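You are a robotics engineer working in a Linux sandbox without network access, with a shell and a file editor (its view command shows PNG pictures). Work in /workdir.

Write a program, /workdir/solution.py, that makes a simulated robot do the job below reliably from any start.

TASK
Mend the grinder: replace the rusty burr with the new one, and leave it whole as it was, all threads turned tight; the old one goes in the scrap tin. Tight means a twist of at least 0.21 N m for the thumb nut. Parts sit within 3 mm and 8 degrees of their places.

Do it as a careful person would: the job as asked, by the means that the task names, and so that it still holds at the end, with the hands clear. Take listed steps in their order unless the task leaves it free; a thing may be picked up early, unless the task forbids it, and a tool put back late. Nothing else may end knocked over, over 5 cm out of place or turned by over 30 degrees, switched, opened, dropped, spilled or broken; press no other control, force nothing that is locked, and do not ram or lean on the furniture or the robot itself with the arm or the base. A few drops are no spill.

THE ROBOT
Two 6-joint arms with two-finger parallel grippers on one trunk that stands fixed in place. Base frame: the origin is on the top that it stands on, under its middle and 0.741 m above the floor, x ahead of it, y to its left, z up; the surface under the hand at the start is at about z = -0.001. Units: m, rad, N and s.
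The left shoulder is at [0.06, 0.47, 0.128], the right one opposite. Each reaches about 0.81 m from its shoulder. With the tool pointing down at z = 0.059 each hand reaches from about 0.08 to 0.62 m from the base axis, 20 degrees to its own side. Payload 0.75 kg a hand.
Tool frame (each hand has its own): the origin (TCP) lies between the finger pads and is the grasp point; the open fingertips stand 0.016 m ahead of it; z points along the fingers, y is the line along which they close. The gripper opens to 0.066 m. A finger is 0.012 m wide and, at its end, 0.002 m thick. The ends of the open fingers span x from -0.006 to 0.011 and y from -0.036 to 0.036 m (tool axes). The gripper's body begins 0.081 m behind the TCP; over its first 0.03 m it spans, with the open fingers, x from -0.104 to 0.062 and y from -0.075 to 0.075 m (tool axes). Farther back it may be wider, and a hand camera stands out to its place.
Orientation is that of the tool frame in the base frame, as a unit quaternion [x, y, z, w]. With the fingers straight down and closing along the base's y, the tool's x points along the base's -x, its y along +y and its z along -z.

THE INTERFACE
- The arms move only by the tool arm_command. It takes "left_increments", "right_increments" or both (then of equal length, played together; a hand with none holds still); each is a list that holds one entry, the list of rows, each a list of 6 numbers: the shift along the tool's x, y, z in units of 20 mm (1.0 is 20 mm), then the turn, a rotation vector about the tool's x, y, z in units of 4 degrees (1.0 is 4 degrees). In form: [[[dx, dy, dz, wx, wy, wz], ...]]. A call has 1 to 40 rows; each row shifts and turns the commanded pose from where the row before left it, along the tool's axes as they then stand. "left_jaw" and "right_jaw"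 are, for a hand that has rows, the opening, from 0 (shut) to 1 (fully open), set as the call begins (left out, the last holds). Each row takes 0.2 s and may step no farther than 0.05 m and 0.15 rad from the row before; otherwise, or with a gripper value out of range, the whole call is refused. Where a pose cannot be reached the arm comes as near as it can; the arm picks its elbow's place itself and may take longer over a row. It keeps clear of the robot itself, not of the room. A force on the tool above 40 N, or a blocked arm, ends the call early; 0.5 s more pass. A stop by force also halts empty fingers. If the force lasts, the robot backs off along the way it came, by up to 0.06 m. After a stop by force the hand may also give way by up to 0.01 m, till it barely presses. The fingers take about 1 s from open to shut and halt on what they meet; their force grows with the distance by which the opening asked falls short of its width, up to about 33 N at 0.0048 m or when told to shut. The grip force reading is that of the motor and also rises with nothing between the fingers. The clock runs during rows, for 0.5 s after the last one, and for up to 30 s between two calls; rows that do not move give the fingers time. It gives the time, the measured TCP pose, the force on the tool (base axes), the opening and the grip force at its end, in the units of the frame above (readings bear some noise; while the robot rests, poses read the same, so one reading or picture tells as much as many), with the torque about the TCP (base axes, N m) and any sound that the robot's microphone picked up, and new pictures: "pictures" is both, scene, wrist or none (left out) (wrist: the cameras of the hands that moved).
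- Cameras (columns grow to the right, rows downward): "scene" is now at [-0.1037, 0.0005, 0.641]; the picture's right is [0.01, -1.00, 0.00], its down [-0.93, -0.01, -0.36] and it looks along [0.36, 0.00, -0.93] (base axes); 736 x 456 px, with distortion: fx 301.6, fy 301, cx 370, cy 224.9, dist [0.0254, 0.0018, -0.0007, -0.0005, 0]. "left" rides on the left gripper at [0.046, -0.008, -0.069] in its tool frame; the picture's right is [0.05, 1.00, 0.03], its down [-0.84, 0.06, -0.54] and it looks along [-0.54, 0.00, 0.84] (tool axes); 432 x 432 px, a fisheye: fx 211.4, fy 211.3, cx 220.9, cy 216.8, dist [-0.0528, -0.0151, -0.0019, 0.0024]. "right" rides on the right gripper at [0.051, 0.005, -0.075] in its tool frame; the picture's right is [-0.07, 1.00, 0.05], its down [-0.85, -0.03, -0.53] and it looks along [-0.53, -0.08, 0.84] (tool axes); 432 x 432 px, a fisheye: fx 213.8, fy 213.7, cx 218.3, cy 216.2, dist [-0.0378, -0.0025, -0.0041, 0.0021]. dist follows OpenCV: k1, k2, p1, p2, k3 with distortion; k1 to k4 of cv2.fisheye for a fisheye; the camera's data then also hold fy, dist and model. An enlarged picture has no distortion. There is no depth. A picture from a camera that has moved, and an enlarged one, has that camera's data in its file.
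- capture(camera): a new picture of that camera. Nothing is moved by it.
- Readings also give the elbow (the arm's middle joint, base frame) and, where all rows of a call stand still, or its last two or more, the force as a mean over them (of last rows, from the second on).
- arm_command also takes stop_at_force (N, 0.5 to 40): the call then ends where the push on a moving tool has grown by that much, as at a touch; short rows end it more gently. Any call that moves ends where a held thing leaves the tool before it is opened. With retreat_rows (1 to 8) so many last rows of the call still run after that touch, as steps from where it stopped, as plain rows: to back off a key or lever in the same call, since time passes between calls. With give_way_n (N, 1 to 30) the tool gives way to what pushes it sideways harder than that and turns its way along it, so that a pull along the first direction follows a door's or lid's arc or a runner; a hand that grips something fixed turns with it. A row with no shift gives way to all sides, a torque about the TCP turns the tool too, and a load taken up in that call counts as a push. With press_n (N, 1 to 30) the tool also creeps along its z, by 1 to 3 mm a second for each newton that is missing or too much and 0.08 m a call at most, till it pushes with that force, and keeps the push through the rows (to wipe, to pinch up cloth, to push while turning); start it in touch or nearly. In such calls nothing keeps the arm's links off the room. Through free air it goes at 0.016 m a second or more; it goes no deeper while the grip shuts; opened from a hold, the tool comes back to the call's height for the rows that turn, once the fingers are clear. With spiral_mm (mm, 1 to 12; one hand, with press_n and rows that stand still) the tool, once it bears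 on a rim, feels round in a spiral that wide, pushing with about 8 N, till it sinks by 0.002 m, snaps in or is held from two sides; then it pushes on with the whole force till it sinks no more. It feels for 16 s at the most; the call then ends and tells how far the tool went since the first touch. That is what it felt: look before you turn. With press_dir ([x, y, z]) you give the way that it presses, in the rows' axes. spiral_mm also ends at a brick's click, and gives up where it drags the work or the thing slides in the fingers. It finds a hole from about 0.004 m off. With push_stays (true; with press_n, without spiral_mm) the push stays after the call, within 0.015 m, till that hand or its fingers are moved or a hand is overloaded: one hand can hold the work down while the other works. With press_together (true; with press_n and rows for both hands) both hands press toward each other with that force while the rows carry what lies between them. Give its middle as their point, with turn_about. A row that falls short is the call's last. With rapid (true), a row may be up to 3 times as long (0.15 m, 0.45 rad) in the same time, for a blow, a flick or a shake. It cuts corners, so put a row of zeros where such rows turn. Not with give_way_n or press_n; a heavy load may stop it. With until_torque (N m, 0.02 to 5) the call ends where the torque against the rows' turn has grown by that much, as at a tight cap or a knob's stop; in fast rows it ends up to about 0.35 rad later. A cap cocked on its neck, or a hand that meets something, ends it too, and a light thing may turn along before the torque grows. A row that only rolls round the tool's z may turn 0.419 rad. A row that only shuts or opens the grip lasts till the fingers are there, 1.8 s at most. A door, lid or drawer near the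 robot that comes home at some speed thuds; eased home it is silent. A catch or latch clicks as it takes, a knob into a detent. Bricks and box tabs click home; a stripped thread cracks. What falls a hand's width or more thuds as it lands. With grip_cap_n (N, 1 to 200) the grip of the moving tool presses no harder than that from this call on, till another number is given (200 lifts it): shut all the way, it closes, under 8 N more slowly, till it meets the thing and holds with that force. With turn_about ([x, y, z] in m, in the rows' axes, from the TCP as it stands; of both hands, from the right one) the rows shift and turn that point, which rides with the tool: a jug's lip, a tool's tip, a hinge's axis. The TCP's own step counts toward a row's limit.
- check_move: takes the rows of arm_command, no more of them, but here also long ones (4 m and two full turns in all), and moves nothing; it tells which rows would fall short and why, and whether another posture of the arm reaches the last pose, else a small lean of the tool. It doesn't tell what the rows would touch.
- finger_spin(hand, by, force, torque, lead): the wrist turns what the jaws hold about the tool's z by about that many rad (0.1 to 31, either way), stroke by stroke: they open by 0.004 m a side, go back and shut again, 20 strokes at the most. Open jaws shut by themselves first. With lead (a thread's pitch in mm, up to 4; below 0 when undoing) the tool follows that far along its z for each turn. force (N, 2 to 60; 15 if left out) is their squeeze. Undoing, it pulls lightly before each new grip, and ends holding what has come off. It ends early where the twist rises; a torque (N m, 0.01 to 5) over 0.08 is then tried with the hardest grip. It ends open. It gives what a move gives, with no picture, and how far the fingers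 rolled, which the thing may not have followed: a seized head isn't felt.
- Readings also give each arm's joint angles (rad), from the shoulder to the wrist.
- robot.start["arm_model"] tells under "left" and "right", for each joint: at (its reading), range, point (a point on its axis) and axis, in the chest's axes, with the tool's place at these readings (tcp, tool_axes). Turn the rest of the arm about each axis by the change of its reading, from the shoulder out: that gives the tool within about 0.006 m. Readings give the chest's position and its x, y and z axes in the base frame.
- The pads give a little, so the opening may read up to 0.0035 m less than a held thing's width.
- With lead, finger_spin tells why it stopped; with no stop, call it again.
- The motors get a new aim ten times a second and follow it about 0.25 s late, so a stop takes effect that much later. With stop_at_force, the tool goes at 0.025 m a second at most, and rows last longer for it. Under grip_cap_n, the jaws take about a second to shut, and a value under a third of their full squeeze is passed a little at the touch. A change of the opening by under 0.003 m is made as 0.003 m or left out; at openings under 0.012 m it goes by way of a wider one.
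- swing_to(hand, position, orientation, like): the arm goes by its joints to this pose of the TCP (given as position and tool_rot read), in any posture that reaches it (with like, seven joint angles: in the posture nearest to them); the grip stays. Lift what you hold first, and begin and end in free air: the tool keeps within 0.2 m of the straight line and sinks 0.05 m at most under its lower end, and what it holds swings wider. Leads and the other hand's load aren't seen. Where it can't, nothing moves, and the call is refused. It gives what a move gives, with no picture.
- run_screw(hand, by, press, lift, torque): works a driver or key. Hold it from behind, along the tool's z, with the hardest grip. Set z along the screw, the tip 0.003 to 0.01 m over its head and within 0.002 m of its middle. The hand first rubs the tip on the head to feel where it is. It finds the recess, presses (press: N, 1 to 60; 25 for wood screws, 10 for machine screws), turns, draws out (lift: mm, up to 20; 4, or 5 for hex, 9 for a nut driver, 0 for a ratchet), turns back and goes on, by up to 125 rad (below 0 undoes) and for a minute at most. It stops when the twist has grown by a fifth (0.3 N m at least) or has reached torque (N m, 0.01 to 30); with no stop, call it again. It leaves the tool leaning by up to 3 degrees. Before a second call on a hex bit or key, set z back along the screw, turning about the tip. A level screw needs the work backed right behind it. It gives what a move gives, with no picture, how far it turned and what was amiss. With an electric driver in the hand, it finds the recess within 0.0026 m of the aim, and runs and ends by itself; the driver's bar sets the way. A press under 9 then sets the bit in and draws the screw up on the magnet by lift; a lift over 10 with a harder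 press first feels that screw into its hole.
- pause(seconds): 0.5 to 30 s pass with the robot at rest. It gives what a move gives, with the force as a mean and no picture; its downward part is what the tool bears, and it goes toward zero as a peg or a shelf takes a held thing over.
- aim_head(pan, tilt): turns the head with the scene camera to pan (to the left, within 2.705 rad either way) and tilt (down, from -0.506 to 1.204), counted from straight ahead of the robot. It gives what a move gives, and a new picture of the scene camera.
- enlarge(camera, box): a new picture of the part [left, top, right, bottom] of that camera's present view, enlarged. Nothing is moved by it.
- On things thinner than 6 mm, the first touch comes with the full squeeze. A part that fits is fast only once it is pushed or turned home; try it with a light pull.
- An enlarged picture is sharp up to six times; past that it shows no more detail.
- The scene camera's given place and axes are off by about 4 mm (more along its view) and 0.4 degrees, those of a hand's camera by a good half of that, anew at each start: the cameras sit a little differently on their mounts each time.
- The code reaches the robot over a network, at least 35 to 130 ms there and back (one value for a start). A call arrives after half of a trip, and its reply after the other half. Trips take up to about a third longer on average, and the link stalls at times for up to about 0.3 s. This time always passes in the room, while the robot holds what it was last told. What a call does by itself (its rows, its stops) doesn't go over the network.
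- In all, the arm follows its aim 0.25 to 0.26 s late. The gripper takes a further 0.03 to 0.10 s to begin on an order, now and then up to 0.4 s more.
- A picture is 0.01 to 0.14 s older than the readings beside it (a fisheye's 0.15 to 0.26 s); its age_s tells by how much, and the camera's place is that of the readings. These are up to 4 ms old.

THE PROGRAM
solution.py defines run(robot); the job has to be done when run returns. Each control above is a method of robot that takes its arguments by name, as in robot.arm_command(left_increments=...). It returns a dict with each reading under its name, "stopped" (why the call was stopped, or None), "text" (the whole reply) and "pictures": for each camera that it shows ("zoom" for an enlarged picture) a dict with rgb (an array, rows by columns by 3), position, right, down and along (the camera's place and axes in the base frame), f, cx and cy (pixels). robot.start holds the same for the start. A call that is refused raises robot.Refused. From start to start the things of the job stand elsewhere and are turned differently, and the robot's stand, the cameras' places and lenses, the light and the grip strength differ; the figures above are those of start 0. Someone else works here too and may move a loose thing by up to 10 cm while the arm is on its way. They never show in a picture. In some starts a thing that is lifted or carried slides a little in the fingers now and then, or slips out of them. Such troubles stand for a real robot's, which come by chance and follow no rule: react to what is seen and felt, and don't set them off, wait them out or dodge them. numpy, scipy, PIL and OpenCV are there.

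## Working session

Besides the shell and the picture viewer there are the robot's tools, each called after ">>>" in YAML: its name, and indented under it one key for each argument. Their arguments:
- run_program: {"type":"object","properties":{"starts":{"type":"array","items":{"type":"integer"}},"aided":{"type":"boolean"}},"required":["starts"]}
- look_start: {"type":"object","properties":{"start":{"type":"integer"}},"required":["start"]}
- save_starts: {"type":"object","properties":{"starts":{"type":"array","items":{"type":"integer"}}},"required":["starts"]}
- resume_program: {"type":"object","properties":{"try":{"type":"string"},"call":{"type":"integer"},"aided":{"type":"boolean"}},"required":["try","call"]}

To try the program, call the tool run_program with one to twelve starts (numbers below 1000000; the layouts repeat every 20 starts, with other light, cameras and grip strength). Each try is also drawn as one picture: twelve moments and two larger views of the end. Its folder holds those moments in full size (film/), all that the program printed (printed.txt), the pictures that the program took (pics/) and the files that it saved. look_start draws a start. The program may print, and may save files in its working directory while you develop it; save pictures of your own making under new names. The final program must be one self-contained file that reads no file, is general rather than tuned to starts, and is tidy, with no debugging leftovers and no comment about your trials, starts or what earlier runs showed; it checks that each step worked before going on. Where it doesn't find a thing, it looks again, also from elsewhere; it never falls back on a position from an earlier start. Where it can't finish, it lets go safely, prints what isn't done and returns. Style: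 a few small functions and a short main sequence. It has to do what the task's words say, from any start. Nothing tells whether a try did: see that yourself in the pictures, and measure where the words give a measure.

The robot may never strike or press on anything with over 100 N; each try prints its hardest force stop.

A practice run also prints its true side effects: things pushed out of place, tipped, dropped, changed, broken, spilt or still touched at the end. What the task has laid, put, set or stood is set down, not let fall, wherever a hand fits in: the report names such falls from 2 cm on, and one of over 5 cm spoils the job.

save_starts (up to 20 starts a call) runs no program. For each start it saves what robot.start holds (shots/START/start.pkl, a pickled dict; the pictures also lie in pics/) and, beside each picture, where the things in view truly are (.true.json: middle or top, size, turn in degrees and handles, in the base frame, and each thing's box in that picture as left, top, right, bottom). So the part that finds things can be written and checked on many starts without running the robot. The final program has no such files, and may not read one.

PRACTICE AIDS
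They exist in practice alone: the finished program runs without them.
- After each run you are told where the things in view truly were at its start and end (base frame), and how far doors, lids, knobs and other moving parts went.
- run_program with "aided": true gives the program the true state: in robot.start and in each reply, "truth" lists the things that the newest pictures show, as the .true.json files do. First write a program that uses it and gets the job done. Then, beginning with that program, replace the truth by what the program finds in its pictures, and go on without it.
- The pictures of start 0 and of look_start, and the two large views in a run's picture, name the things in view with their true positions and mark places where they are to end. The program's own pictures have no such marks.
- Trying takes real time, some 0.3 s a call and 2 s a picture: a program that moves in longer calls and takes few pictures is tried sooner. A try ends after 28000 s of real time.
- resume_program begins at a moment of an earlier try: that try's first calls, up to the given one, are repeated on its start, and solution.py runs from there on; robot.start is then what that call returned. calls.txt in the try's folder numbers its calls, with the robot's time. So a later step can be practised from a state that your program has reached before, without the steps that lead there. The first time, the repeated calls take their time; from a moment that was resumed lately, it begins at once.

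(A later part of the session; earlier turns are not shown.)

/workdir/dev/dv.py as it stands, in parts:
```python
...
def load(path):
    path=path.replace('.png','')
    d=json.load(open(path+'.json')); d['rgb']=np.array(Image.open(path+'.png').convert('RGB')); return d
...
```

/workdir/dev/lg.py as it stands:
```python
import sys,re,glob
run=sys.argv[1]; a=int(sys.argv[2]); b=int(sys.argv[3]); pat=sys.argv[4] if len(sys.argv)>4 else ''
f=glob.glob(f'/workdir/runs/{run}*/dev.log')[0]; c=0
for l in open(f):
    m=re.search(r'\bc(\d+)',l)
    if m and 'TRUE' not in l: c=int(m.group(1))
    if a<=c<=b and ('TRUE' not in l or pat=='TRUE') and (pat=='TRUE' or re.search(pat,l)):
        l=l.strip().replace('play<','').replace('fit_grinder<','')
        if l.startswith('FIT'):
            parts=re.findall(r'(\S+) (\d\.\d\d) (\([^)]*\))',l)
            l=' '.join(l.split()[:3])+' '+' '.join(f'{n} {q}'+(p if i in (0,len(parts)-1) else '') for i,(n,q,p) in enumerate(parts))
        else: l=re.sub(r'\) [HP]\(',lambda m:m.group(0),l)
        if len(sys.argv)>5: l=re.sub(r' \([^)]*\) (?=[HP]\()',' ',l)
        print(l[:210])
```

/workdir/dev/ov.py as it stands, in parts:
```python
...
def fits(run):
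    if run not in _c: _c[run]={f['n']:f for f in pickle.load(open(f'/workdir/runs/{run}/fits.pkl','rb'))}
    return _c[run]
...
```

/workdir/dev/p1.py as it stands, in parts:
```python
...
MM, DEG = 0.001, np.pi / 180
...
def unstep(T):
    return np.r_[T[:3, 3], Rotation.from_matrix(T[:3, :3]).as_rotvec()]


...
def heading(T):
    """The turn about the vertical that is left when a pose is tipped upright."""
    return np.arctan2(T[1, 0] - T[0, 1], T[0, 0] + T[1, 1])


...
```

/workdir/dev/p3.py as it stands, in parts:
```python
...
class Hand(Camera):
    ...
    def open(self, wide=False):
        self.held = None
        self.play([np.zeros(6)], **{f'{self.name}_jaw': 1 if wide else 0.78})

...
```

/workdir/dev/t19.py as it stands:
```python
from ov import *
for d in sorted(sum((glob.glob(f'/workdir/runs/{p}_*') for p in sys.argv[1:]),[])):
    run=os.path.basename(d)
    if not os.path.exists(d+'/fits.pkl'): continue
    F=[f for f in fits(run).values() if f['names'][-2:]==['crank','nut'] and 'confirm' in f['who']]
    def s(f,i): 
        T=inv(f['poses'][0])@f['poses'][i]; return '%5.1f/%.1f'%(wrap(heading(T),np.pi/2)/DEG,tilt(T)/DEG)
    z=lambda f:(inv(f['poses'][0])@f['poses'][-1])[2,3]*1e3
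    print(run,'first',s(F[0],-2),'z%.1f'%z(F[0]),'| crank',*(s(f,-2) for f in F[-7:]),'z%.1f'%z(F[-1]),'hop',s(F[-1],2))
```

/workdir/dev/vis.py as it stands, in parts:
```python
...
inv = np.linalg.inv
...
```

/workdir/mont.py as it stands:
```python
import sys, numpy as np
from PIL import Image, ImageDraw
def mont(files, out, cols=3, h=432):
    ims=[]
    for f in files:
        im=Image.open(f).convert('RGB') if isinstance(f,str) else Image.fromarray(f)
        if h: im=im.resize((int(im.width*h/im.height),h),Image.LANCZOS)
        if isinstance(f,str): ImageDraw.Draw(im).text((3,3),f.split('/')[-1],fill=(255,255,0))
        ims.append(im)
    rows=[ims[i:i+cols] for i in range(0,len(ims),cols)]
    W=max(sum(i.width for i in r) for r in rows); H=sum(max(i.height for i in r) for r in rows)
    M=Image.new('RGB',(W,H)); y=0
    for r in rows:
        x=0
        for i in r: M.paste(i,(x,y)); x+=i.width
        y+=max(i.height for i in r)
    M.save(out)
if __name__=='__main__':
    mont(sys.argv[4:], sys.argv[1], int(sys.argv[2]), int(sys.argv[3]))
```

View /workdir/dev/v1.png

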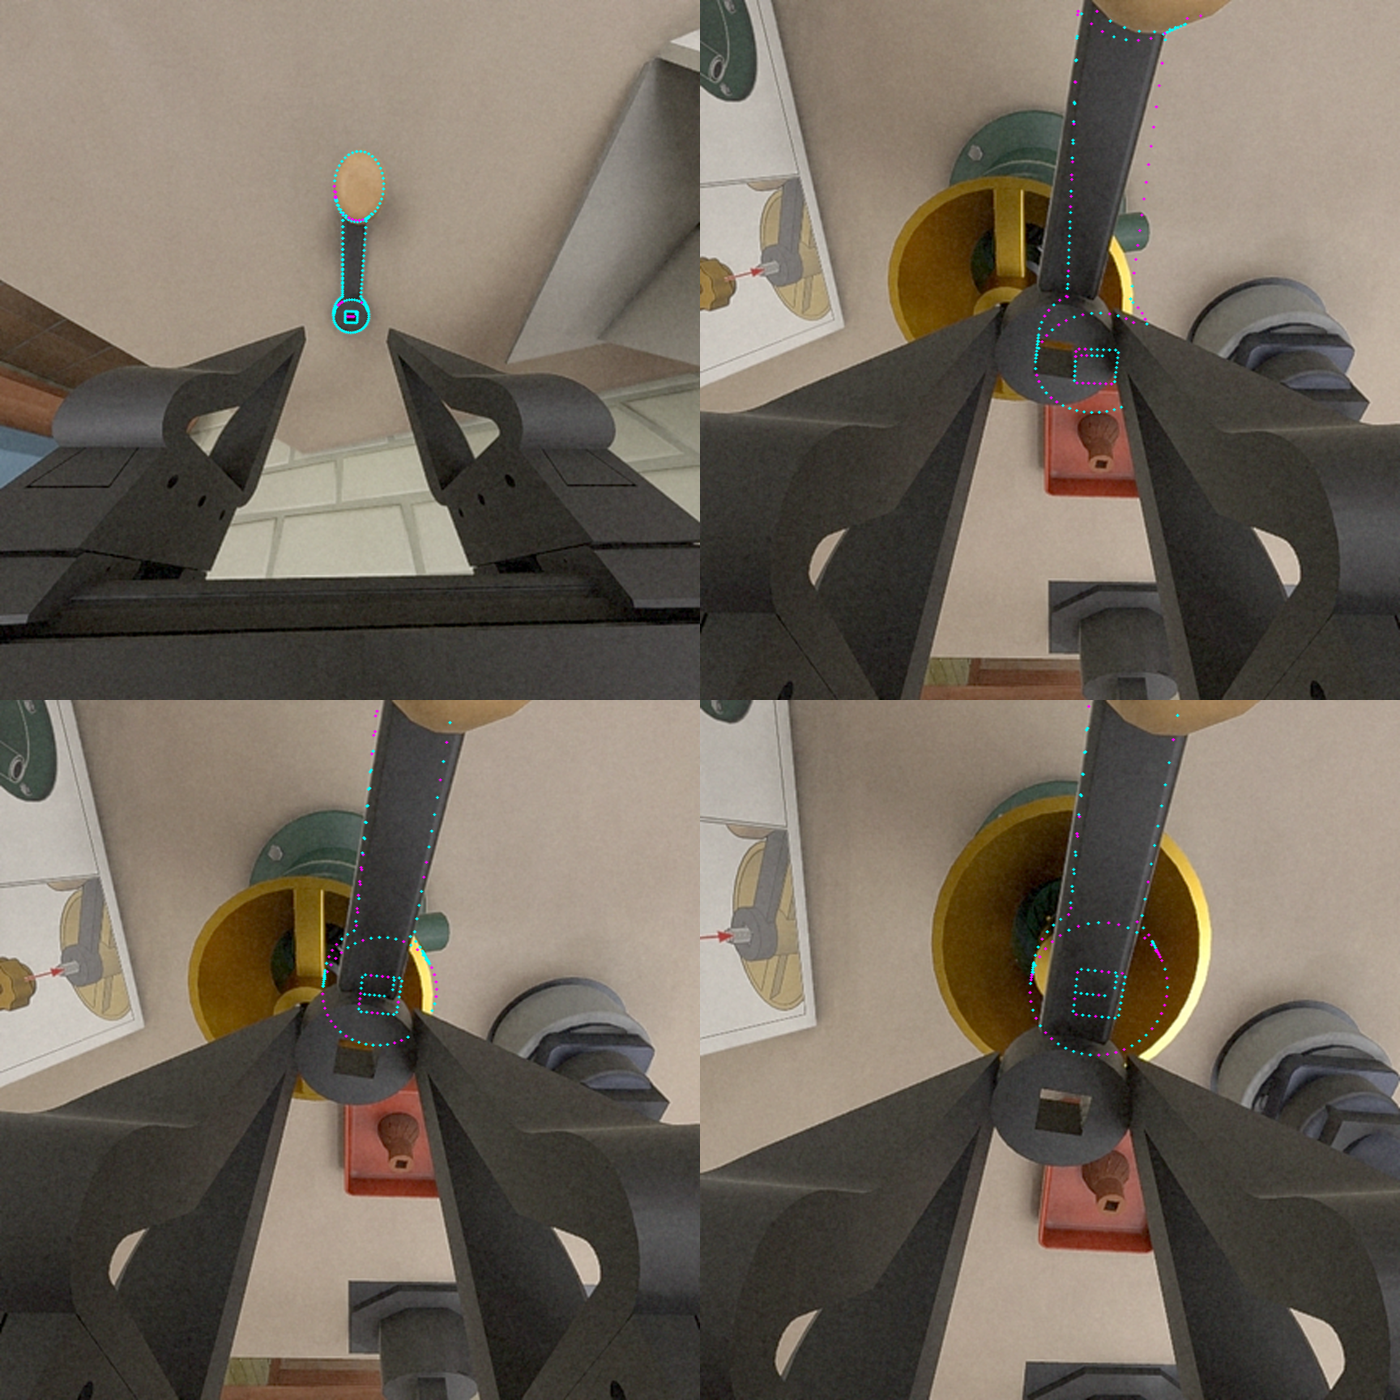

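```bash
cd /workdir/dev; python3 lg.py 030_start81 488 502 '' | cut -c1-170; sed -n 150,303p p1.py
```

```text
c488 t622 r move<go (345.4,-595.1,46.8|h-21.2 t0.8,-1.5) H(493.1,167.1,49.1|h68.9 t0.8,-1.5) F[1 0 3] M0.04 w51.8
c489 t623 r rest<look<sight (345.4,-595.1,46.7|h-21.2 t0.8,-1.5) H(493.1,167.1,49.0|h68.9 t0.8,-1.5) F[1 0 4] M0.04 w51.8
FIT172 c490 sight<look_again<pick_up crank 0.89(-3.4,-3.1,-0.9|h0.1 t1.3,-0.3)
c491 t625 r move<lower (346.9,-591.0,23.2|h-21.5 t-0.6,0.1) H(489.0,168.5,25.5|h68.6 t-0.6,0.1) F[-1  0  2] M-0.02 w51.8
c492 t625 r move<lower (349.8,-592.5,20.5|h-21.3 t-0.6,-0.7) H(490.5,171.5,22.8|h68.8 t-0.6,-0.7) F[ 1 -1  4] M-0.10 w51.8
c493 t626 r move<lower (349.0,-592.1,18.1|h-21.3 t-0.6,-0.8) H(490.1,170.7,20.4|h68.8 t-0.6,-0.8) F[ 1 -1  4] M-0.05 w51.8
c494 t627 r move<lower (348.1,-593.0,14.8|h-20.9 t-0.9,-0.5) H(491.0,169.7,17.0|h69.2 t-0.9,-0.5) F[-1  0  3] M0.00 w51.8
c495 t628 r move<lower (348.2,-592.8,13.0|h-21.1 t-0.9,-0.5) H(490.8,169.8,15.2|h69.1 t-0.9,-0.5) F[ 2 -1  4] M0.06 w51.8
c496 t629 r move<lower (348.5,-593.0,10.8|h-21.4 t-0.9,-0.5) H(491.0,170.1,13.0|h68.7 t-0.9,-0.5) F[ 0 -1  4] M0.04 w51.8
c497 t630 r move<lower (349.5,-591.1,8.4|h-21.3 t-0.4,-0.5) H(489.1,171.1,10.7|h68.8 t-0.4,-0.5) F[1 0 3] M0.06 w51.8
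c498 t630 r move<lower (348.0,-592.3,6.7|h-21.3 t-0.8,-0.5) H(490.3,169.6,8.9|h68.8 t-0.8,-0.5) F[0 0 3] M-0.06 w51.8
c499 t631 r move<lower (348.0,-592.4,6.2|h-21.4 t-0.9,-0.5) H(490.4,169.6,8.4|h68.7 t-0.9,-0.5) F[-4  2 12] M-0.12 w51.7
c500 t632 r close<pick_up (345.6,-601.1,6.1|h-22.1 t-1.3,-0.8) H(499.2,167.3,8.4|h68.0 t-1.3,-0.8) F[-1 -4 12] M-0.03 w26.6
c501 t633 r move<lift (342.2,-590.9,9.8|h-20.9 t-0.8,0.8) P(480.1,166.4,3.2|h-110.0 t0.0,-1.3) F[ 1  0 -7] M0.06 w26.5
c502 t635 r move<lift (345.9,-599.2,33.5|h-22.1 t-1.1,-0.2) P(488.5,170.5,26.7|h-111.1 t0.4,-0.3) F[ 0  0 -7] M-0.03 w26.5


def line(a, b):
    n = int(5 + norm(b - a) / (4 * MM))
    return a + np.outer((np.arange(n) + 0.5) / n, b - a), np.tile(unit(b - a), (n, 1))


def all_edges(shape, eye):
    """Points on the edges of a list of solids, and the tangents there."""
    return [np.vstack(column) for column in zip(*(edge for solid in shape for edge in solid.edges(eye)))]


# ---------------------------------------------------------------- fitting shapes to pictures

class View:
    """A picture; `pose` is that of its camera (right, down, along), `blinds` the (shape, pose) pairs that hide things."""

    def __init__(self, picture, camera=None, blinds=()):
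        self.rgb, self.blinds = np.ascontiguousarray(picture['rgb'][..., :3]), list(blinds)
        self.size = np.array(self.rgb.shape[1::-1])
        self.f = np.array([picture['f'], picture.get('fy', picture['f'])])
        self.centre = np.array([picture['cx'], picture['cy']])
        self.dist, self.fisheye = np.array(picture.get('dist', np.zeros(5)), float), picture.get('model') == 'fisheye'
        axes = Rotation.from_matrix(np.array([picture[k] for k in ('right', 'down', 'along')]).T)
        self.pose = pose(picture['position'], axes.as_rotvec()) if camera is None else camera
        self.tones = cv2.GaussianBlur(self.rgb.astype(np.float32) + 25, (0, 0), 0.8)
        self.maps = {}

    def project(self, points):
        p, k = apply(inv(self.pose), points), self.dist
        if self.fisheye:
            r = np.hypot(p[..., 0], p[..., 1])[..., None] + 1e-12
            t = np.arctan2(r, p[..., 2:])
            return self.centre + self.f * p[..., :2] / r * t * np.polyval([*k[3::-1], 1], t * t)
        q = p[..., :2] / np.maximum(p[..., 2:], 1e-3)
        rr = np.minimum(np.sum(q * q, -1, keepdims=True), 3)
        q = q * (1 + k[0] * rr + k[1] * rr * rr + 2 * (q @ k[3:1:-1])[..., None]) + rr * k[3:1:-1]
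        return self.centre + self.f * q

    def shows(self, pixels, margin=3):
        inside = np.all((pixels > margin) & (pixels < self.size - 1 - margin), axis=-1)
        return inside & (norm(pixels - self.centre, axis=-1) < self.size[0] / 2 - margin) if self.fisheye else inside

    def sample(self, image, pixels):
        pixels = pixels.astype(np.float32)
        return cv2.remap(image, pixels[..., 0], pixels[..., 1], cv2.INTER_LINEAR, borderMode=cv2.BORDER_REPLICATE)

    def outline(self, shape, T, others=()):
        """The points and tangents of a shape's edges that are in sight, in its own frame."""
        eye = self.pose[:3, 3]
        points, tangents = all_edges(shape, apply(inv(T), eye))
        placed = apply(T, points)
        seen = self.shows(self.project(placed))
        ways = unit(eye - placed)
        for blind, B in [(shape, T), *others, *self.blinds]:
            near = np.maximum(np.sum((B[:3, 3] - placed) * ways, 1, keepdims=True) - 0.06, 0)
            depths = np.minimum(near + np.cumsum(np.linspace(MM, 3 * MM, 90)), norm(eye - placed, axis=1)[:, None])
            rays = apply(inv(B), placed[:, None] + ways[:, None] * depths[..., None])
            for solid in blind:
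                seen[seen] = ~solid.holds(rays[seen]).any(1)
        return points[seen], tangents[seen]

    def edge_terms(self, points, tangents, T):
        """Their pixels, normals and the pixels' change with a small step of the pose."""
        pixels = self.project(apply(T, points))
        normals = unit(self.project(apply(T, points + 1e-5 * tangents)) - pixels)[:, ::-1] * (1, -1)
        slopes = np.stack([self.project(apply(T @ step(d), points)) - pixels for d in np.eye(6) * 1e-5], -1) / 1e-5
        return pixels, normals, slopes

    def edge_support(self, pixels, normals, slack):
        """How sure it is that an edge with that normal runs within `slack` pixels of each pixel."""
        if slack not in self.maps:
            gx, gy = (cv2.Sobel(self.tones, cv2.CV_32F, *d) / 8 / self.tones for d in ((1, 0), (0, 1)))
            xx, yy, xy = ((a * b).sum(2) for a, b in ((gx, gx), (gy, gy), (gx, gy)))
            contrast, angle = np.hypot(xx - yy, 2 * xy), np.arctan2(2 * xy, xx - yy)
            maps = (contrast / (contrast + 0.003) * np.maximum(np.cos(angle - k * np.pi / 4), 0) ** 2 for k in range(8))
            disc = cv2.getStructuringElement(cv2.MORPH_ELLIPSE, (2 * (slack // 2) + 1,) * 2)
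            self.maps[slack] = np.array([cv2.GaussianBlur(cv2.dilate(np.float32(m), disc), (0, 0), slack / 2) for m in maps])
        u, v = np.moveaxis(np.clip(pixels + 0.5, 0, self.size - 1).astype(int), -1, 0)
        return self.maps[slack][np.round(np.arctan2(normals[:, 1], normals[:, 0]) / np.pi * 8).astype(int) % 8, v, u]

    def edge_offsets(self, pixels, normals, reach):
        """How far along its normal each pixel is from the likeliest edge, and that edge's weight."""
        s = np.arange(-reach - 3, reach + 4.0)
        rays = pixels[:, None] + normals[:, None] * s[:, None]
        profile = sum(self.sample(self.tones, rays + k * normals[:, None, ::-1] * (1, -1)) for k in range(-2, 3)) / 5
        slope = (profile[:, 2:] - profile[:, :-2]) / 2
        g, contrast = norm(slope, axis=2), norm(slope / profile[:, 1:-1], axis=2)[:, 1:-1]
        before, peak, after = g[:, :-2], g[:, 1:-1], g[:, 2:]
        weight = contrast ** 2 / (contrast ** 2 + 0.04 ** 2) * ((peak >= before) & (peak > after) & (contrast > 0.015))
        where = s[2:-2] + 0.5 * (after - before) / np.maximum(2 * peak - before - after, 1e-6)
        best = np.arange(len(g)), np.argmax(weight * np.exp(-(s[2:-2] / reach) ** 2), axis=1)
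        return np.clip(where[best], -99, 99), weight[best]


def outlines(view, shapes, poses):
    bodies = list(zip(shapes, poses))
    return [view.outline(*body, bodies[:i] + bodies[i + 1:]) for i, body in enumerate(bodies)]


def joint_terms(view, edges, poses):
    pixels, normals, slopes = zip(*(view.edge_terms(*edge, T) for edge, T in zip(edges, poses)))
    slopes = block_diag(*(s.reshape(-1, 6) for s in slopes)).reshape(-1, 2, 6 * len(poses))
    return np.vstack(pixels), np.vstack(normals), slopes


def stepped(poses, steps):
    return [T @ step(d) for T, d in zip(poses, steps.reshape(-1, 6))]


def search(view, shapes, poses, prior):
    """The poses, within the covariance `prior` of those given, whose edges lie best on those of the picture."""
    pixels, normals, slopes = joint_terms(view, outlines(view, shapes, poses), poses)
    mean, cloud = np.zeros(len(prior)), prior
    for _ in range(6 if len(pixels) else 0):
        steps = DICE.multivariate_normal(mean, cloud, 1200)
        moves = np.float32(steps @ slopes.reshape(-1, len(prior)).T).reshape(len(steps), -1, 2)
        support = view.edge_support(pixels + moves, normals, int(np.clip(moves.std(0).mean() / 3 + 0.5, 2, 10)))
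        elite = steps[np.argsort(0.002 * np.sum(steps @ inv(prior) * steps, 1) - support.mean(1))[:40]]
        mean, cloud = elite[:10].mean(0), 1.3 * np.cov(elite.T) + 0.02 * cloud
    return stepped(poses, mean)


def refine(view, shapes, poses, guesses, prior, least):
    """Draws the shapes' edges onto those next to them; gives their poses and, for each, the share of its edge points
    in sight (or of `least` points) that were found."""
    firmness = inv(prior)
    for reaches in ((6, 4, 3), (3, 2, 2)):
        edges = outlines(view, shapes, poses)
        counts = np.array([len(points) for points, _ in edges])
        if not counts.any():
            return guesses, np.zeros(len(shapes))
        for reach in reaches:
            pixels, normals, slopes = joint_terms(view, edges, poses)
            offset, weight = view.edge_offsets(pixels, normals, reach)
            J, d = np.einsum('ni,nij->nj', normals, slopes), np.zeros(len(prior))
            back = np.concatenate([unstep(inv(T) @ guess) for T, guess in zip(poses, guesses)])
            for _ in range(4):
                w = weight / (1 + ((offset - J @ d) / (0.4 * reach)) ** 2) ** 2 / 4
                d = np.linalg.solve(J.T * w @ J + firmness, J.T @ (w * offset) + firmness @ back)
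            poses = stepped(poses, d)
    found = (np.abs(offset - J @ d) < 1.5) * np.minimum(2 * weight, 1)
    return poses, np.bincount(np.repeat(np.arange(len(shapes)), counts), found, len(shapes)) / np.maximum(counts, least)


def fit(view, shapes, guesses, prior, least=30):
    """Fits shapes to a picture together, searching on while the first or the last fits half well; gives poses and shares."""
    best = guesses, np.zeros(len(shapes))
    while best[1][[0, -1]].min() < 0.75:
        poses, shares = refine(view, shapes, search(view, shapes, best[0], prior), guesses, prior, least)
        if shares[0] < 0.4 or (shares - best[1])[[0, -1]].mean() < 0.01:
            return max(best, (poses, shares), key=lambda result: result[1][[0, -1]].sum())
        best = poses, shares
    return best
```

```bash
cd /workdir/dev; python3 t19.py 030_start76; cat > t20.py <<'E'
from dv import *
import collections
S=collections.defaultdict(list)
for r in sorted(glob.glob('/workdir/runs/0[23][0-9]_start*/fits.pkl')):
    if r.split('/')[3][:3] < '026': continue
    F=pickle.load(open(r,'rb'))
    for f in F:
        if f['who'].startswith('see_held'):
            wide=np.trace(f['prior'][:3,:3])>3e-4
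            d=unstep(inv(f['guesses'][0])@f['poses'][0])
            S[f['names'][0],f['who'].split('<')[1]].append((round(float(f['shares'][0]),2),r.split('/')[3][:3]+'/'+r.split('/')[3][9:],f['n'],int(wide),round(norm(d[:3])*1e3),round(norm(d[3:])/DEG)))
for k,v in S.items():
    v.sort(); print(k,len(v),'median',v[len(v)//2][0],'p10',v[len(v)//10][0],[x for x in v if x[0]<0.7 or x[3]][:14])
E
python3 t20.py; for p in 'open<put_on'; do cat ../runs/0{26,27,28,29,30}_start*/dev.log | grep '^c[0-9]' | grep -B1 "$p" | grep ' P(' | sed -E 's/.* P\(([-0-9.]+),([-0-9.]+),([-0-9.]+).*/\3/' | awk '{print int($1+0.5)}' | sort -n | uniq -c | awk '{printf "%s:%s ",$2,$1}'; done; python3 ov.py 030_start76 3 487 492 526
```

```text
('nut', 'set_down') 67 median 0.74 p10 0.67 [(0.57, '026/39', 197, 0, 1, 3), (0.61, '026/39', 293, 0, 2, 4), (0.62, '026/39', 198, 0, 1, 4), (0.65, '026/39', 287, 0, 1, 0), (0.66, '030/77', 45, 0, 2, 3), (0.66, '030/86', 45, 0, 2, 1), (0.67, '026/39', 230, 0, 2, 2), (0.67, '028/57', 45, 0, 1, 2), (0.68, '027/48', 44, 0, 1, 1), (0.69, '027/47', 26, 0, 0, 1), (0.69, '029/66', 45, 0, 2, 3), (0.69, '029/68', 50, 0, 1, 2)]
('crank', 'set_down') 63 median 0.84 p10 0.78 [(0.31, '027/49', 245, 0, 20, 35), (0.53, '027/49', 244, 0, 1, 3)]
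('hopper', 'set_down') 59 median 0.95 p10 0.92 []
('burr', 'scrap') 60 median 0.82 p10 0.77 []
('burr', 'set_down') 60 median 0.81 p10 0.77 []
('burr', 'line_up') 118 median 0.83 p10 0.8 []
('hopper', 'line_up') 118 median 0.95 p10 0.92 []
('crank', 'line_up') 126 median 0.82 p10 0.64 [(0.29, '028/58', 183, 0, 6, 4), (0.31, '026/26', 219, 0, 6, 5), (0.32, '028/56', 298, 0, 2, 4), (0.34, '026/29', 203, 0, 2, 7), (0.35, '026/30', 165, 0, 11, 4), (0.38, '030/86', 184, 0, 5, 6), (0.54, '027/46', 293, 0, 5, 9), (0.57, '030/81', 173, 0, 5, 1), (0.61, '030/81', 176, 0, 10, 5), (0.63, '026/38', 329, 0, 6, 4), (0.64, '028/60', 173, 0, 4, 5), (0.64, '030/80', 214, 0, 6, 6), (0.64, '030/81', 174, 0, 15, 7), (0.68, '029/71', 220, 0, 5, 4)]
('nut', 'line_up') 118 median 0.73 p10 0.68 [(0.51, '026/39', 196, 0, 7, 6), (0.54, '026/39', 195, 0, 0, 4), (0.65, '029/71', 230, 0, 1, 1), (0.66, '027/49', 404, 0, 0, 0), (0.66, '029/73', 185, 0, 0, 1), (0.66, '030/77', 194, 0, 0, 1), (0.67, '027/48', 195, 0, 0, 0), (0.67, '027/51', 185, 0, 0, 0), (0.67, '029/71', 232, 0, 0, 1), (0.67, '030/77', 196, 0, 0, 1), (0.68, '027/47', 230, 0, 0, 0), (0.68, '027/49', 402, 0, 1, 1), (0.68, '028/56', 309, 0, 1, 1), (0.68, '029/72', 231, 0, 0, 0)]
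74:20 75:69 76:27 77:2 146:1 151:2 152:17 153:37 154:2 171:7 172:41 173:10 Traceback (most recent call last):
  File "/workdir/dev/ov.py", line 24, in <module>
    v,f=getview(run,int(a)); ims.append(draw(v,[SH[s] for s in f['names']],f['poses']))
                                                ~~^^^
KeyError: '?'
```

View /workdir/dev/v1.png

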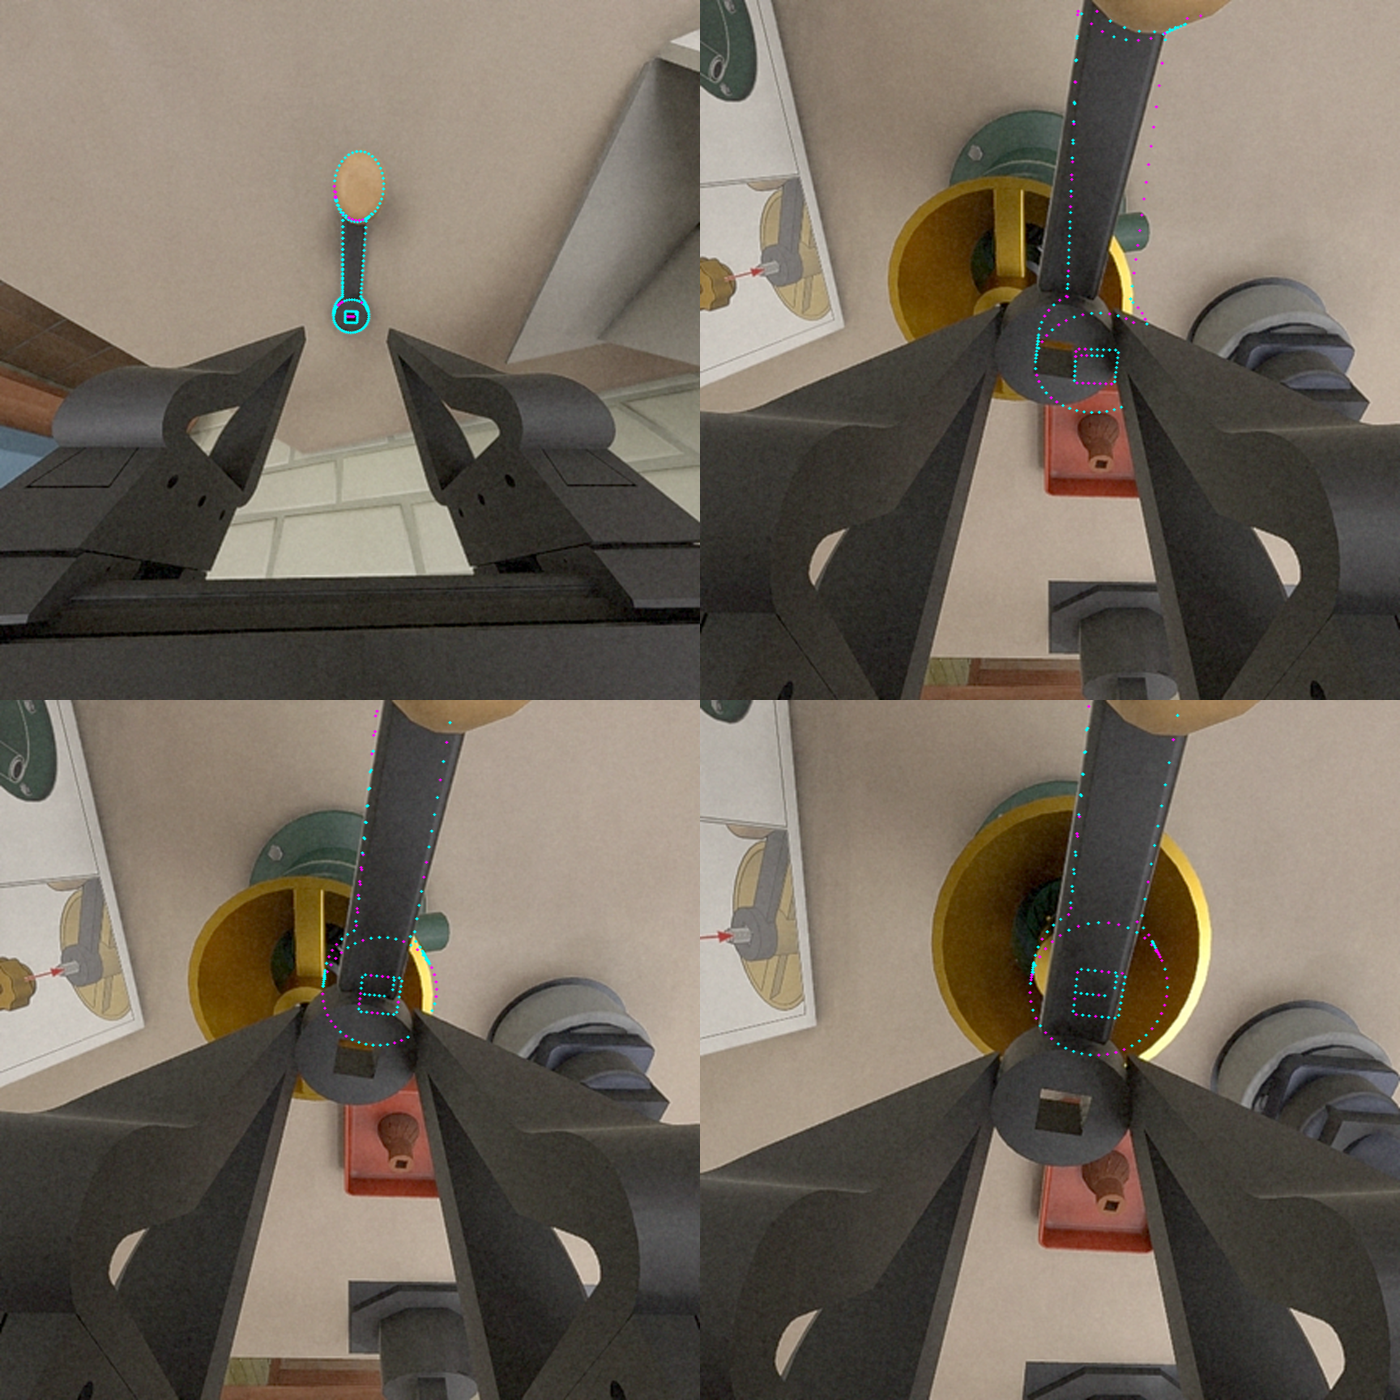

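```bash
cd /workdir/dev; n=$(grep -m1 'locate<confirm' ../runs/030_start76/dev.log | sed -E 's/ *FIT([0-9]+).*/\1/'); python3 ov.py 030_start76 $n 486 487 492 506 526; python3 - <<'E'
import sys; sys.argv=['x']
from ov import *
F=fits('030_start76')
print([(n,round(heading(inv(f['poses'][0])@f['poses'][f['names'].index('hopper')])/DEG,1)) for n,f in F.items() if f['names'][0]=='base' and 'hopper' in f['names'] and 'locate' in f['who']][25:])
E
grep -B1 'open<put_on' ../runs/030_start76/dev.log | cut -c1-150; grep 'FIT48[2-6] ' ../runs/030_start76/dev.log | cut -c1-140
```

```text
[(126, np.float64(-1.4)), (127, np.float64(-1.3)), (200, np.float64(-3.5)), (201, np.float64(-3.5)), (487, np.float64(1.9)), (492, np.float64(2.2)), (494, np.float64(1.3)), (502, np.float64(2.1)), (504, np.float64(1.8)), (505, np.float64(0.0)), (506, np.float64(1.6)), (507, np.float64(1.6)), (508, np.float64(1.6)), (509, np.float64(1.6)), (510, np.float64(1.5)), (511, np.float64(1.5)), (512, np.float64(1.5)), (513, np.float64(1.5)), (514, np.float64(1.5)), (515, np.float64(1.5)), (516, np.float64(1.5)), (517, np.float64(1.5)), (518, np.float64(1.5)), (519, np.float64(1.5)), (520, np.float64(1.5)), (521, np.float64(1.5)), (522, np.float64(1.4)), (523, np.float64(1.4)), (524, np.float64(2.5)), (525, np.float64(1.9)), (526, np.float64(1.3)), (527, np.float64(0.9)), (528, np.float64(0.8)), (529, np.float64(0.8)), (530, np.float64(0.7)), (531, np.float64(0.5)), (532, np.float64(0.3)), (533, np.float64(0.5)), (534, np.float64(0.5))]
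c695 t887 r play<move<lower (378.9,-34.6,109.5|h80.3 t-0.7,-21.0) P(-1.3,1.2,74.5|h179.7 t-0.5,-0.9) F[ 3  0 12] M0.07 w19.9 
c696 t888 r play<open<put_on (378.2,-34.0,106.8|h80.5 t-0.4,-20.8) H(0.6,-0.2,108.1|h172.5 t-0.4,-20.8) F[-1 -1  2] M-0.01 w51.9 
--
c840 t1120 r play<move<lower (379.5,-34.4,140.4|h62.6 t0.1,-32.7) P(-1.7,2.8,74.5|h-0.6 t0.9,1.0) F[-1 -1 11] M0.00 w24.2 
c841 t1121 r play<open<put_on (379.1,-34.4,138.7|h63.2 t-0.1,-32.6) H(0.9,0.7,140.0|h155.1 t-0.1,-32.6) F[1 0 4] M0.05 w51.2 
--
c910 t1197 r play<move<lower (377.8,-34.1,160.0|h68.7 t-0.5,-20.7) P(-0.4,-0.1,152.6|h-0.0 t0.1,-0.2) F[ 4  4 10] M0.05 w26.7 
c911 t1198 r play<open<put_on (377.9,-34.3,159.9|h68.7 t-0.5,-20.5) H(0.8,-0.4,161.2|h160.6 t-0.5,-20.5) F[-1  0  2] M0.00 w51.7 
--
c973 t1269 r play<move<lower (378.3,-33.6,182.7|h42.4 t0.2,-21.3) P(-0.3,0.4,172.1|h89.9 t0.3,-0.4) F[ 2  4 10] M-0.01 w28.1 
c974 t1270 r play<open<put_on (378.9,-34.1,181.9|h42.0 t-0.0,-21.3) H(0.6,0.5,183.2|h134.0 t-0.0,-21.3) F[2 2 4] M0.00 w51.1 
  FIT482 c772 sight<look_again<pick_up hopper 0.90 (8.4,5.5,-3.9|h1.3 t0.3,-1.7)
  FIT483 c779 sight<look_again<pick_up hopper 0.86 (-1.1,-1.0,1.9|h0.2 t-0.0,0.6)
  FIT484 c799 see_held<line_up<put_on hopper 0.93 (-0.5,-0.3,-0.4|h-0.3 t-0.0,-0.2)
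  FIT485 c801 fit_grinder<locate<line_up base 0.91 (-2.6,-4.2,0.1|h0.5 t-0.6,0.5) burr 0.87 (2.0,3.4,0.1|h0.4 t0.5,-0.4)
  FIT486 c804 see_held<line_up<put_on hopper 0.92 (-0.1,-0.1,-0.0|h-0.1 t-0.0,0.0)
```

View /workdir/dev/v1.png

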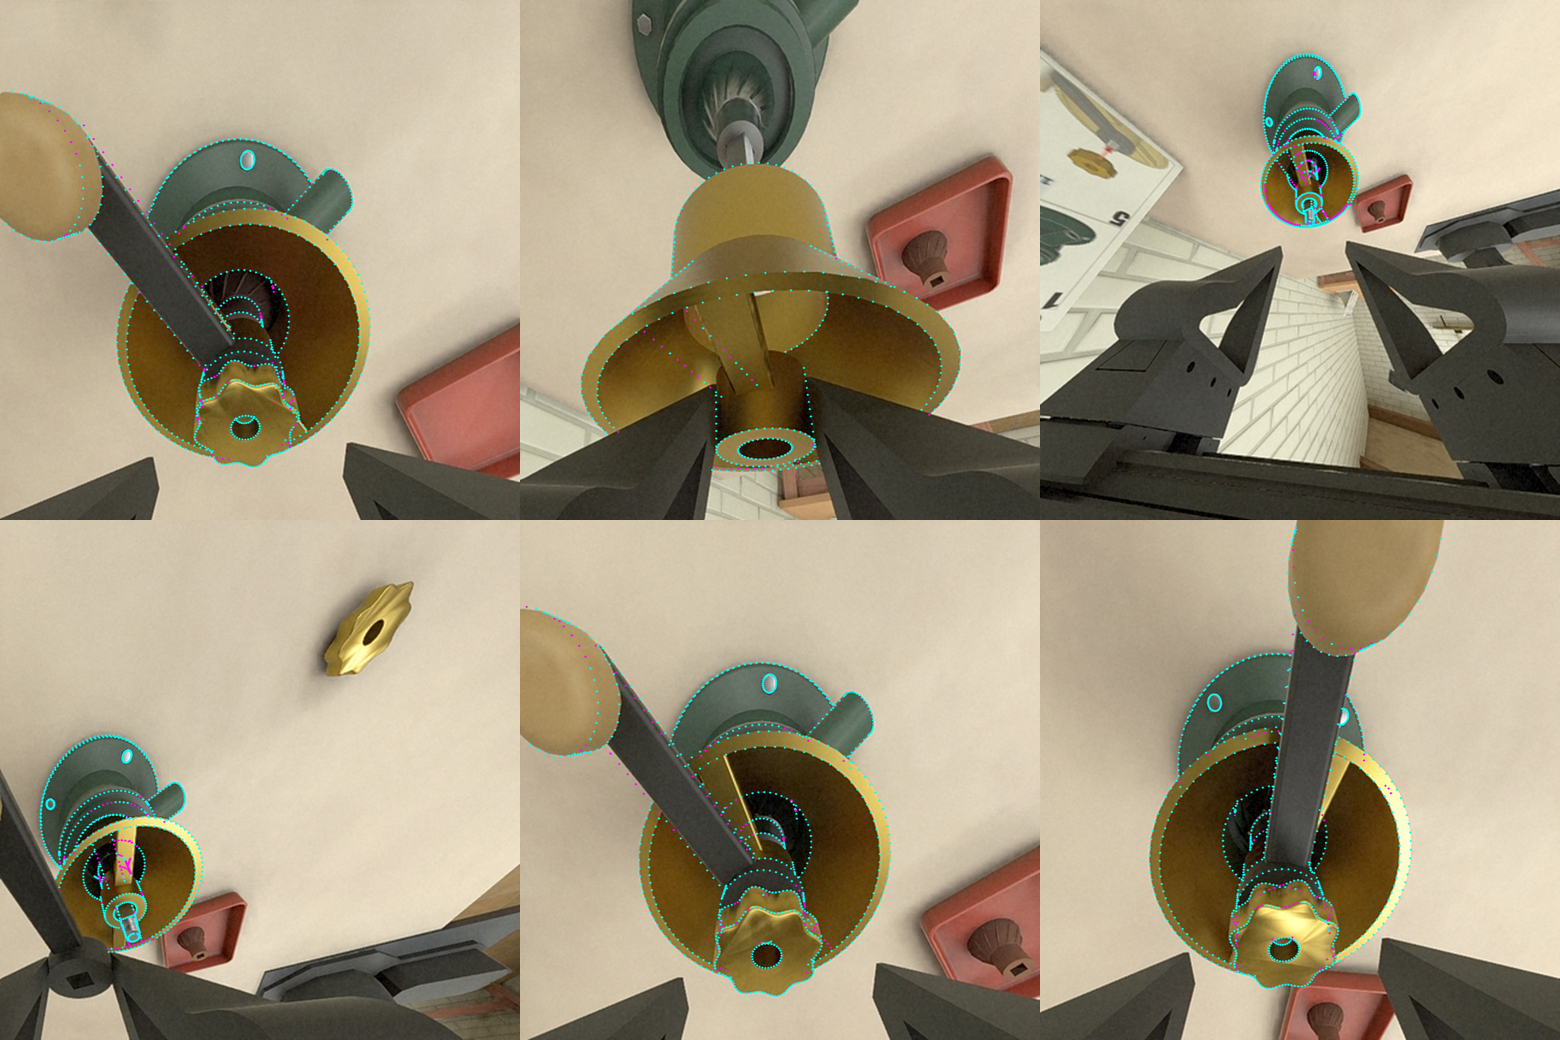

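```bash
cd /workdir/dev; cat dv.py | head -30; sed -n 60,150p p1.py
```

```text
import json, sys, glob, pickle, time
sys.path.insert(0,'/workdir'); sys.path.insert(0,'/workdir/dev')
for _f in ('p1','p2','p3','p4'):
    try: exec(open(f'/workdir/dev/{_f}.py').read())
    except FileNotFoundError: pass
from PIL import Image
from mont import mont
np.set_printoptions(precision=4, suppress=True, linewidth=160)
def load(path):
    path=path.replace('.png','')
    d=json.load(open(path+'.json')); d['rgb']=np.array(Image.open(path+'.png').convert('RGB')); return d
def pic(run,n,start='*'):
    return load(glob.glob(f'/workdir/runs/{run:03d}_start{start}/pics/{n:03d}_*.png')[0])
def draw(view, shapes, poses, k=2, gamma=0.7):
    im=cv2.resize(np.uint8(255*(view.rgb/255.)**gamma),None,fx=k,fy=k,interpolation=cv2.INTER_CUBIC)
    px,nr,_=joint_terms(view,outlines(view,shapes,poses),poses)
    if len(px):
        off,w=view.edge_offsets(px,nr,2)
        for p,o,ww in zip(px,off,w):
            q=(p+0.5)*k-0.5
            cv2.circle(im,(int(round(q[0]*16)),int(round(q[1]*16))),20,(0,255,255) if abs(o)<1.5 and ww>0.2 else (255,0,255),-1,cv2.LINE_AA,4)
    return im
def fmt(T):
    v=unstep(T); return f'{np.round(v[:3]*1000,1)}mm{np.round(np.degrees(v[3:]),1)}'
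def start(n): return pickle.load(open(f'/workdir/shots/{n}/start.pkl','rb'))
def truth(n):
    T={}
    for c in ('right','left','scene'):
        for t in json.load(open(f'/workdir/shots/{n}/pics/000_{c}.true.json'))['things']:
            if 'centre' in t: T[t['name']]=t

def heading(T):
    """The turn about the vertical that is left when a pose is tipped upright."""
    return np.arctan2(T[1, 0] - T[0, 1], T[0, 0] + T[1, 1])


def turns(stride, period=360):
    return [pose(turn=angle * DEG * Z) for angle in np.arange(0, period - 0.5, stride)]


def wrap(angle, period=2 * np.pi):
    return (angle + period / 2) % period - period / 2


def spread(mm, degrees):
    """The covariance of a step with these deviations along and about its axes."""
    return np.diag(np.r_[np.broadcast_to(mm, 3) * MM, np.broadcast_to(degrees, 3) * DEG] ** 2)


def shared(frame, covariance, poses):
    """The joint covariance of the steps of poses that ride on a frame whose own step has this covariance."""
    links = [inv(T) @ frame for T in poses]
    A = np.vstack([np.block([[L[:3, :3], np.cross(L[:3, 3], L[:3, :3].T).T], [np.zeros((3, 3)), L[:3, :3]]]) for L in links])
    return A @ covariance @ A.T


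# ---------------------------------------------------------------- shapes (given in mm)

class Lathe:
    """A turned solid with a closed (radius, height) outline. The corners in `rings` show as circles, the sides in
    `limbs` as silhouettes; `lobes` makes its outermost radius wave eight times round."""

    def __init__(self, outline, rings, limbs=(), at=(0, 0, 0), turn=(0, 0, 0), lobes=0):
        self.outline, self.pose = np.array(outline) * MM, pose(np.array(at) * MM, np.radians(turn))
        self.rings, self.limbs, self.lobes = rings, limbs, lobes * MM
        corners = np.minimum(self.outline, (self.outline[:, 0].max() - self.lobes, 1))
        section = cv2.fillPoly(np.zeros((800, 300), np.uint8), [np.int32(np.round(corners * 4000)) + (0, 2)], 1)
        self.section = cv2.erode(section, np.ones((5, 5), np.uint8))

    def holds(self, points):
        p = apply(inv(self.pose), points) * 4000
        row, column = np.clip(p[..., 2] + 2.5, 0, 799), np.minimum(np.hypot(p[..., 0], p[..., 1]) + 0.5, 299)
        return self.section[row.astype(int), column.astype(int)] > 0

    def edges(self, eye):
        for r, z in self.outline[list(self.rings)]:
            lobes = self.lobes * (r == self.outline[:, 0].max())
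            a = np.linspace(0, 2 * np.pi, 96 if lobes else int(24 + r / MM * 1.6), endpoint=False) + [[0], [1e-3]]
            r = r - lobes * np.cos(8 * a)
            points, ahead = apply(self.pose, np.stack([r * np.cos(a), r * np.sin(a), 0 * a + z], -1))
            yield points, unit(ahead - points)
        x, y, h = apply(inv(self.pose), eye)
        for i in self.limbs:
            (r0, z0), (r1, z1) = self.outline[i:i + 2]
            cosine = (r0 + (r1 - r0) * (h - z0) / (z1 - z0)) / np.hypot(x, y)
            for a in np.arctan2(y, x) + np.array([1, -1]) * np.arccos(cosine) if abs(cosine) < 0.95 else ():
                out = np.array([np.cos(a), np.sin(a), 0])
                yield line(*apply(self.pose, [r0 * out + z0 * Z, r1 * out + z1 * Z]))


class Hull:
    """The convex solid round some corners; `paths` lists the runs of corners whose sides show."""

    def __init__(self, corners, paths=(), solid=True):
        self.corners, self.paths = np.array(corners) * MM, paths
        self.faces = np.unique(ConvexHull(self.corners).equations.round(6), axis=0) if solid else np.array([[0, 0, 0, 1]])

    def holds(self, points):
        return np.all(points @ self.faces[:, :3].T + self.faces[:, 3] < -0.3 * MM, axis=-1)

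    def edges(self, eye):
        return (line(*self.corners[[a, b]]) for path in self.paths for a, b in zip(path, path[1:]))


class Tray(Hull):
    """A box of which only the silhouette shows; its corners are the ends of its sides' top edges, then of those below."""

    def edges(self, eye):
        for top, foot in zip(*self.corners.reshape(2, -1, 2, 3)):
            yield line(*(foot if np.cross(top[1] - top[0], Z) @ (eye - top[0]) > 0 else top))


def box(low, high, paths=(), solid=True):
    """Corners 0 to 3 run round its top, the first two along x; 4 to 7 lie under them."""
    (x0, y0, z0), (x1, y1, z1) = low, high
    return Hull([(x, y, z) for z in (z1, z0) for x, y in ((x0, y0), (x1, y0), (x1, y1), (x0, y1))], paths, solid)


def square(half, height):
    return box((-half, -half, height), (half, half, height), [(0, 1, 2, 3, 0)], solid=False)
```

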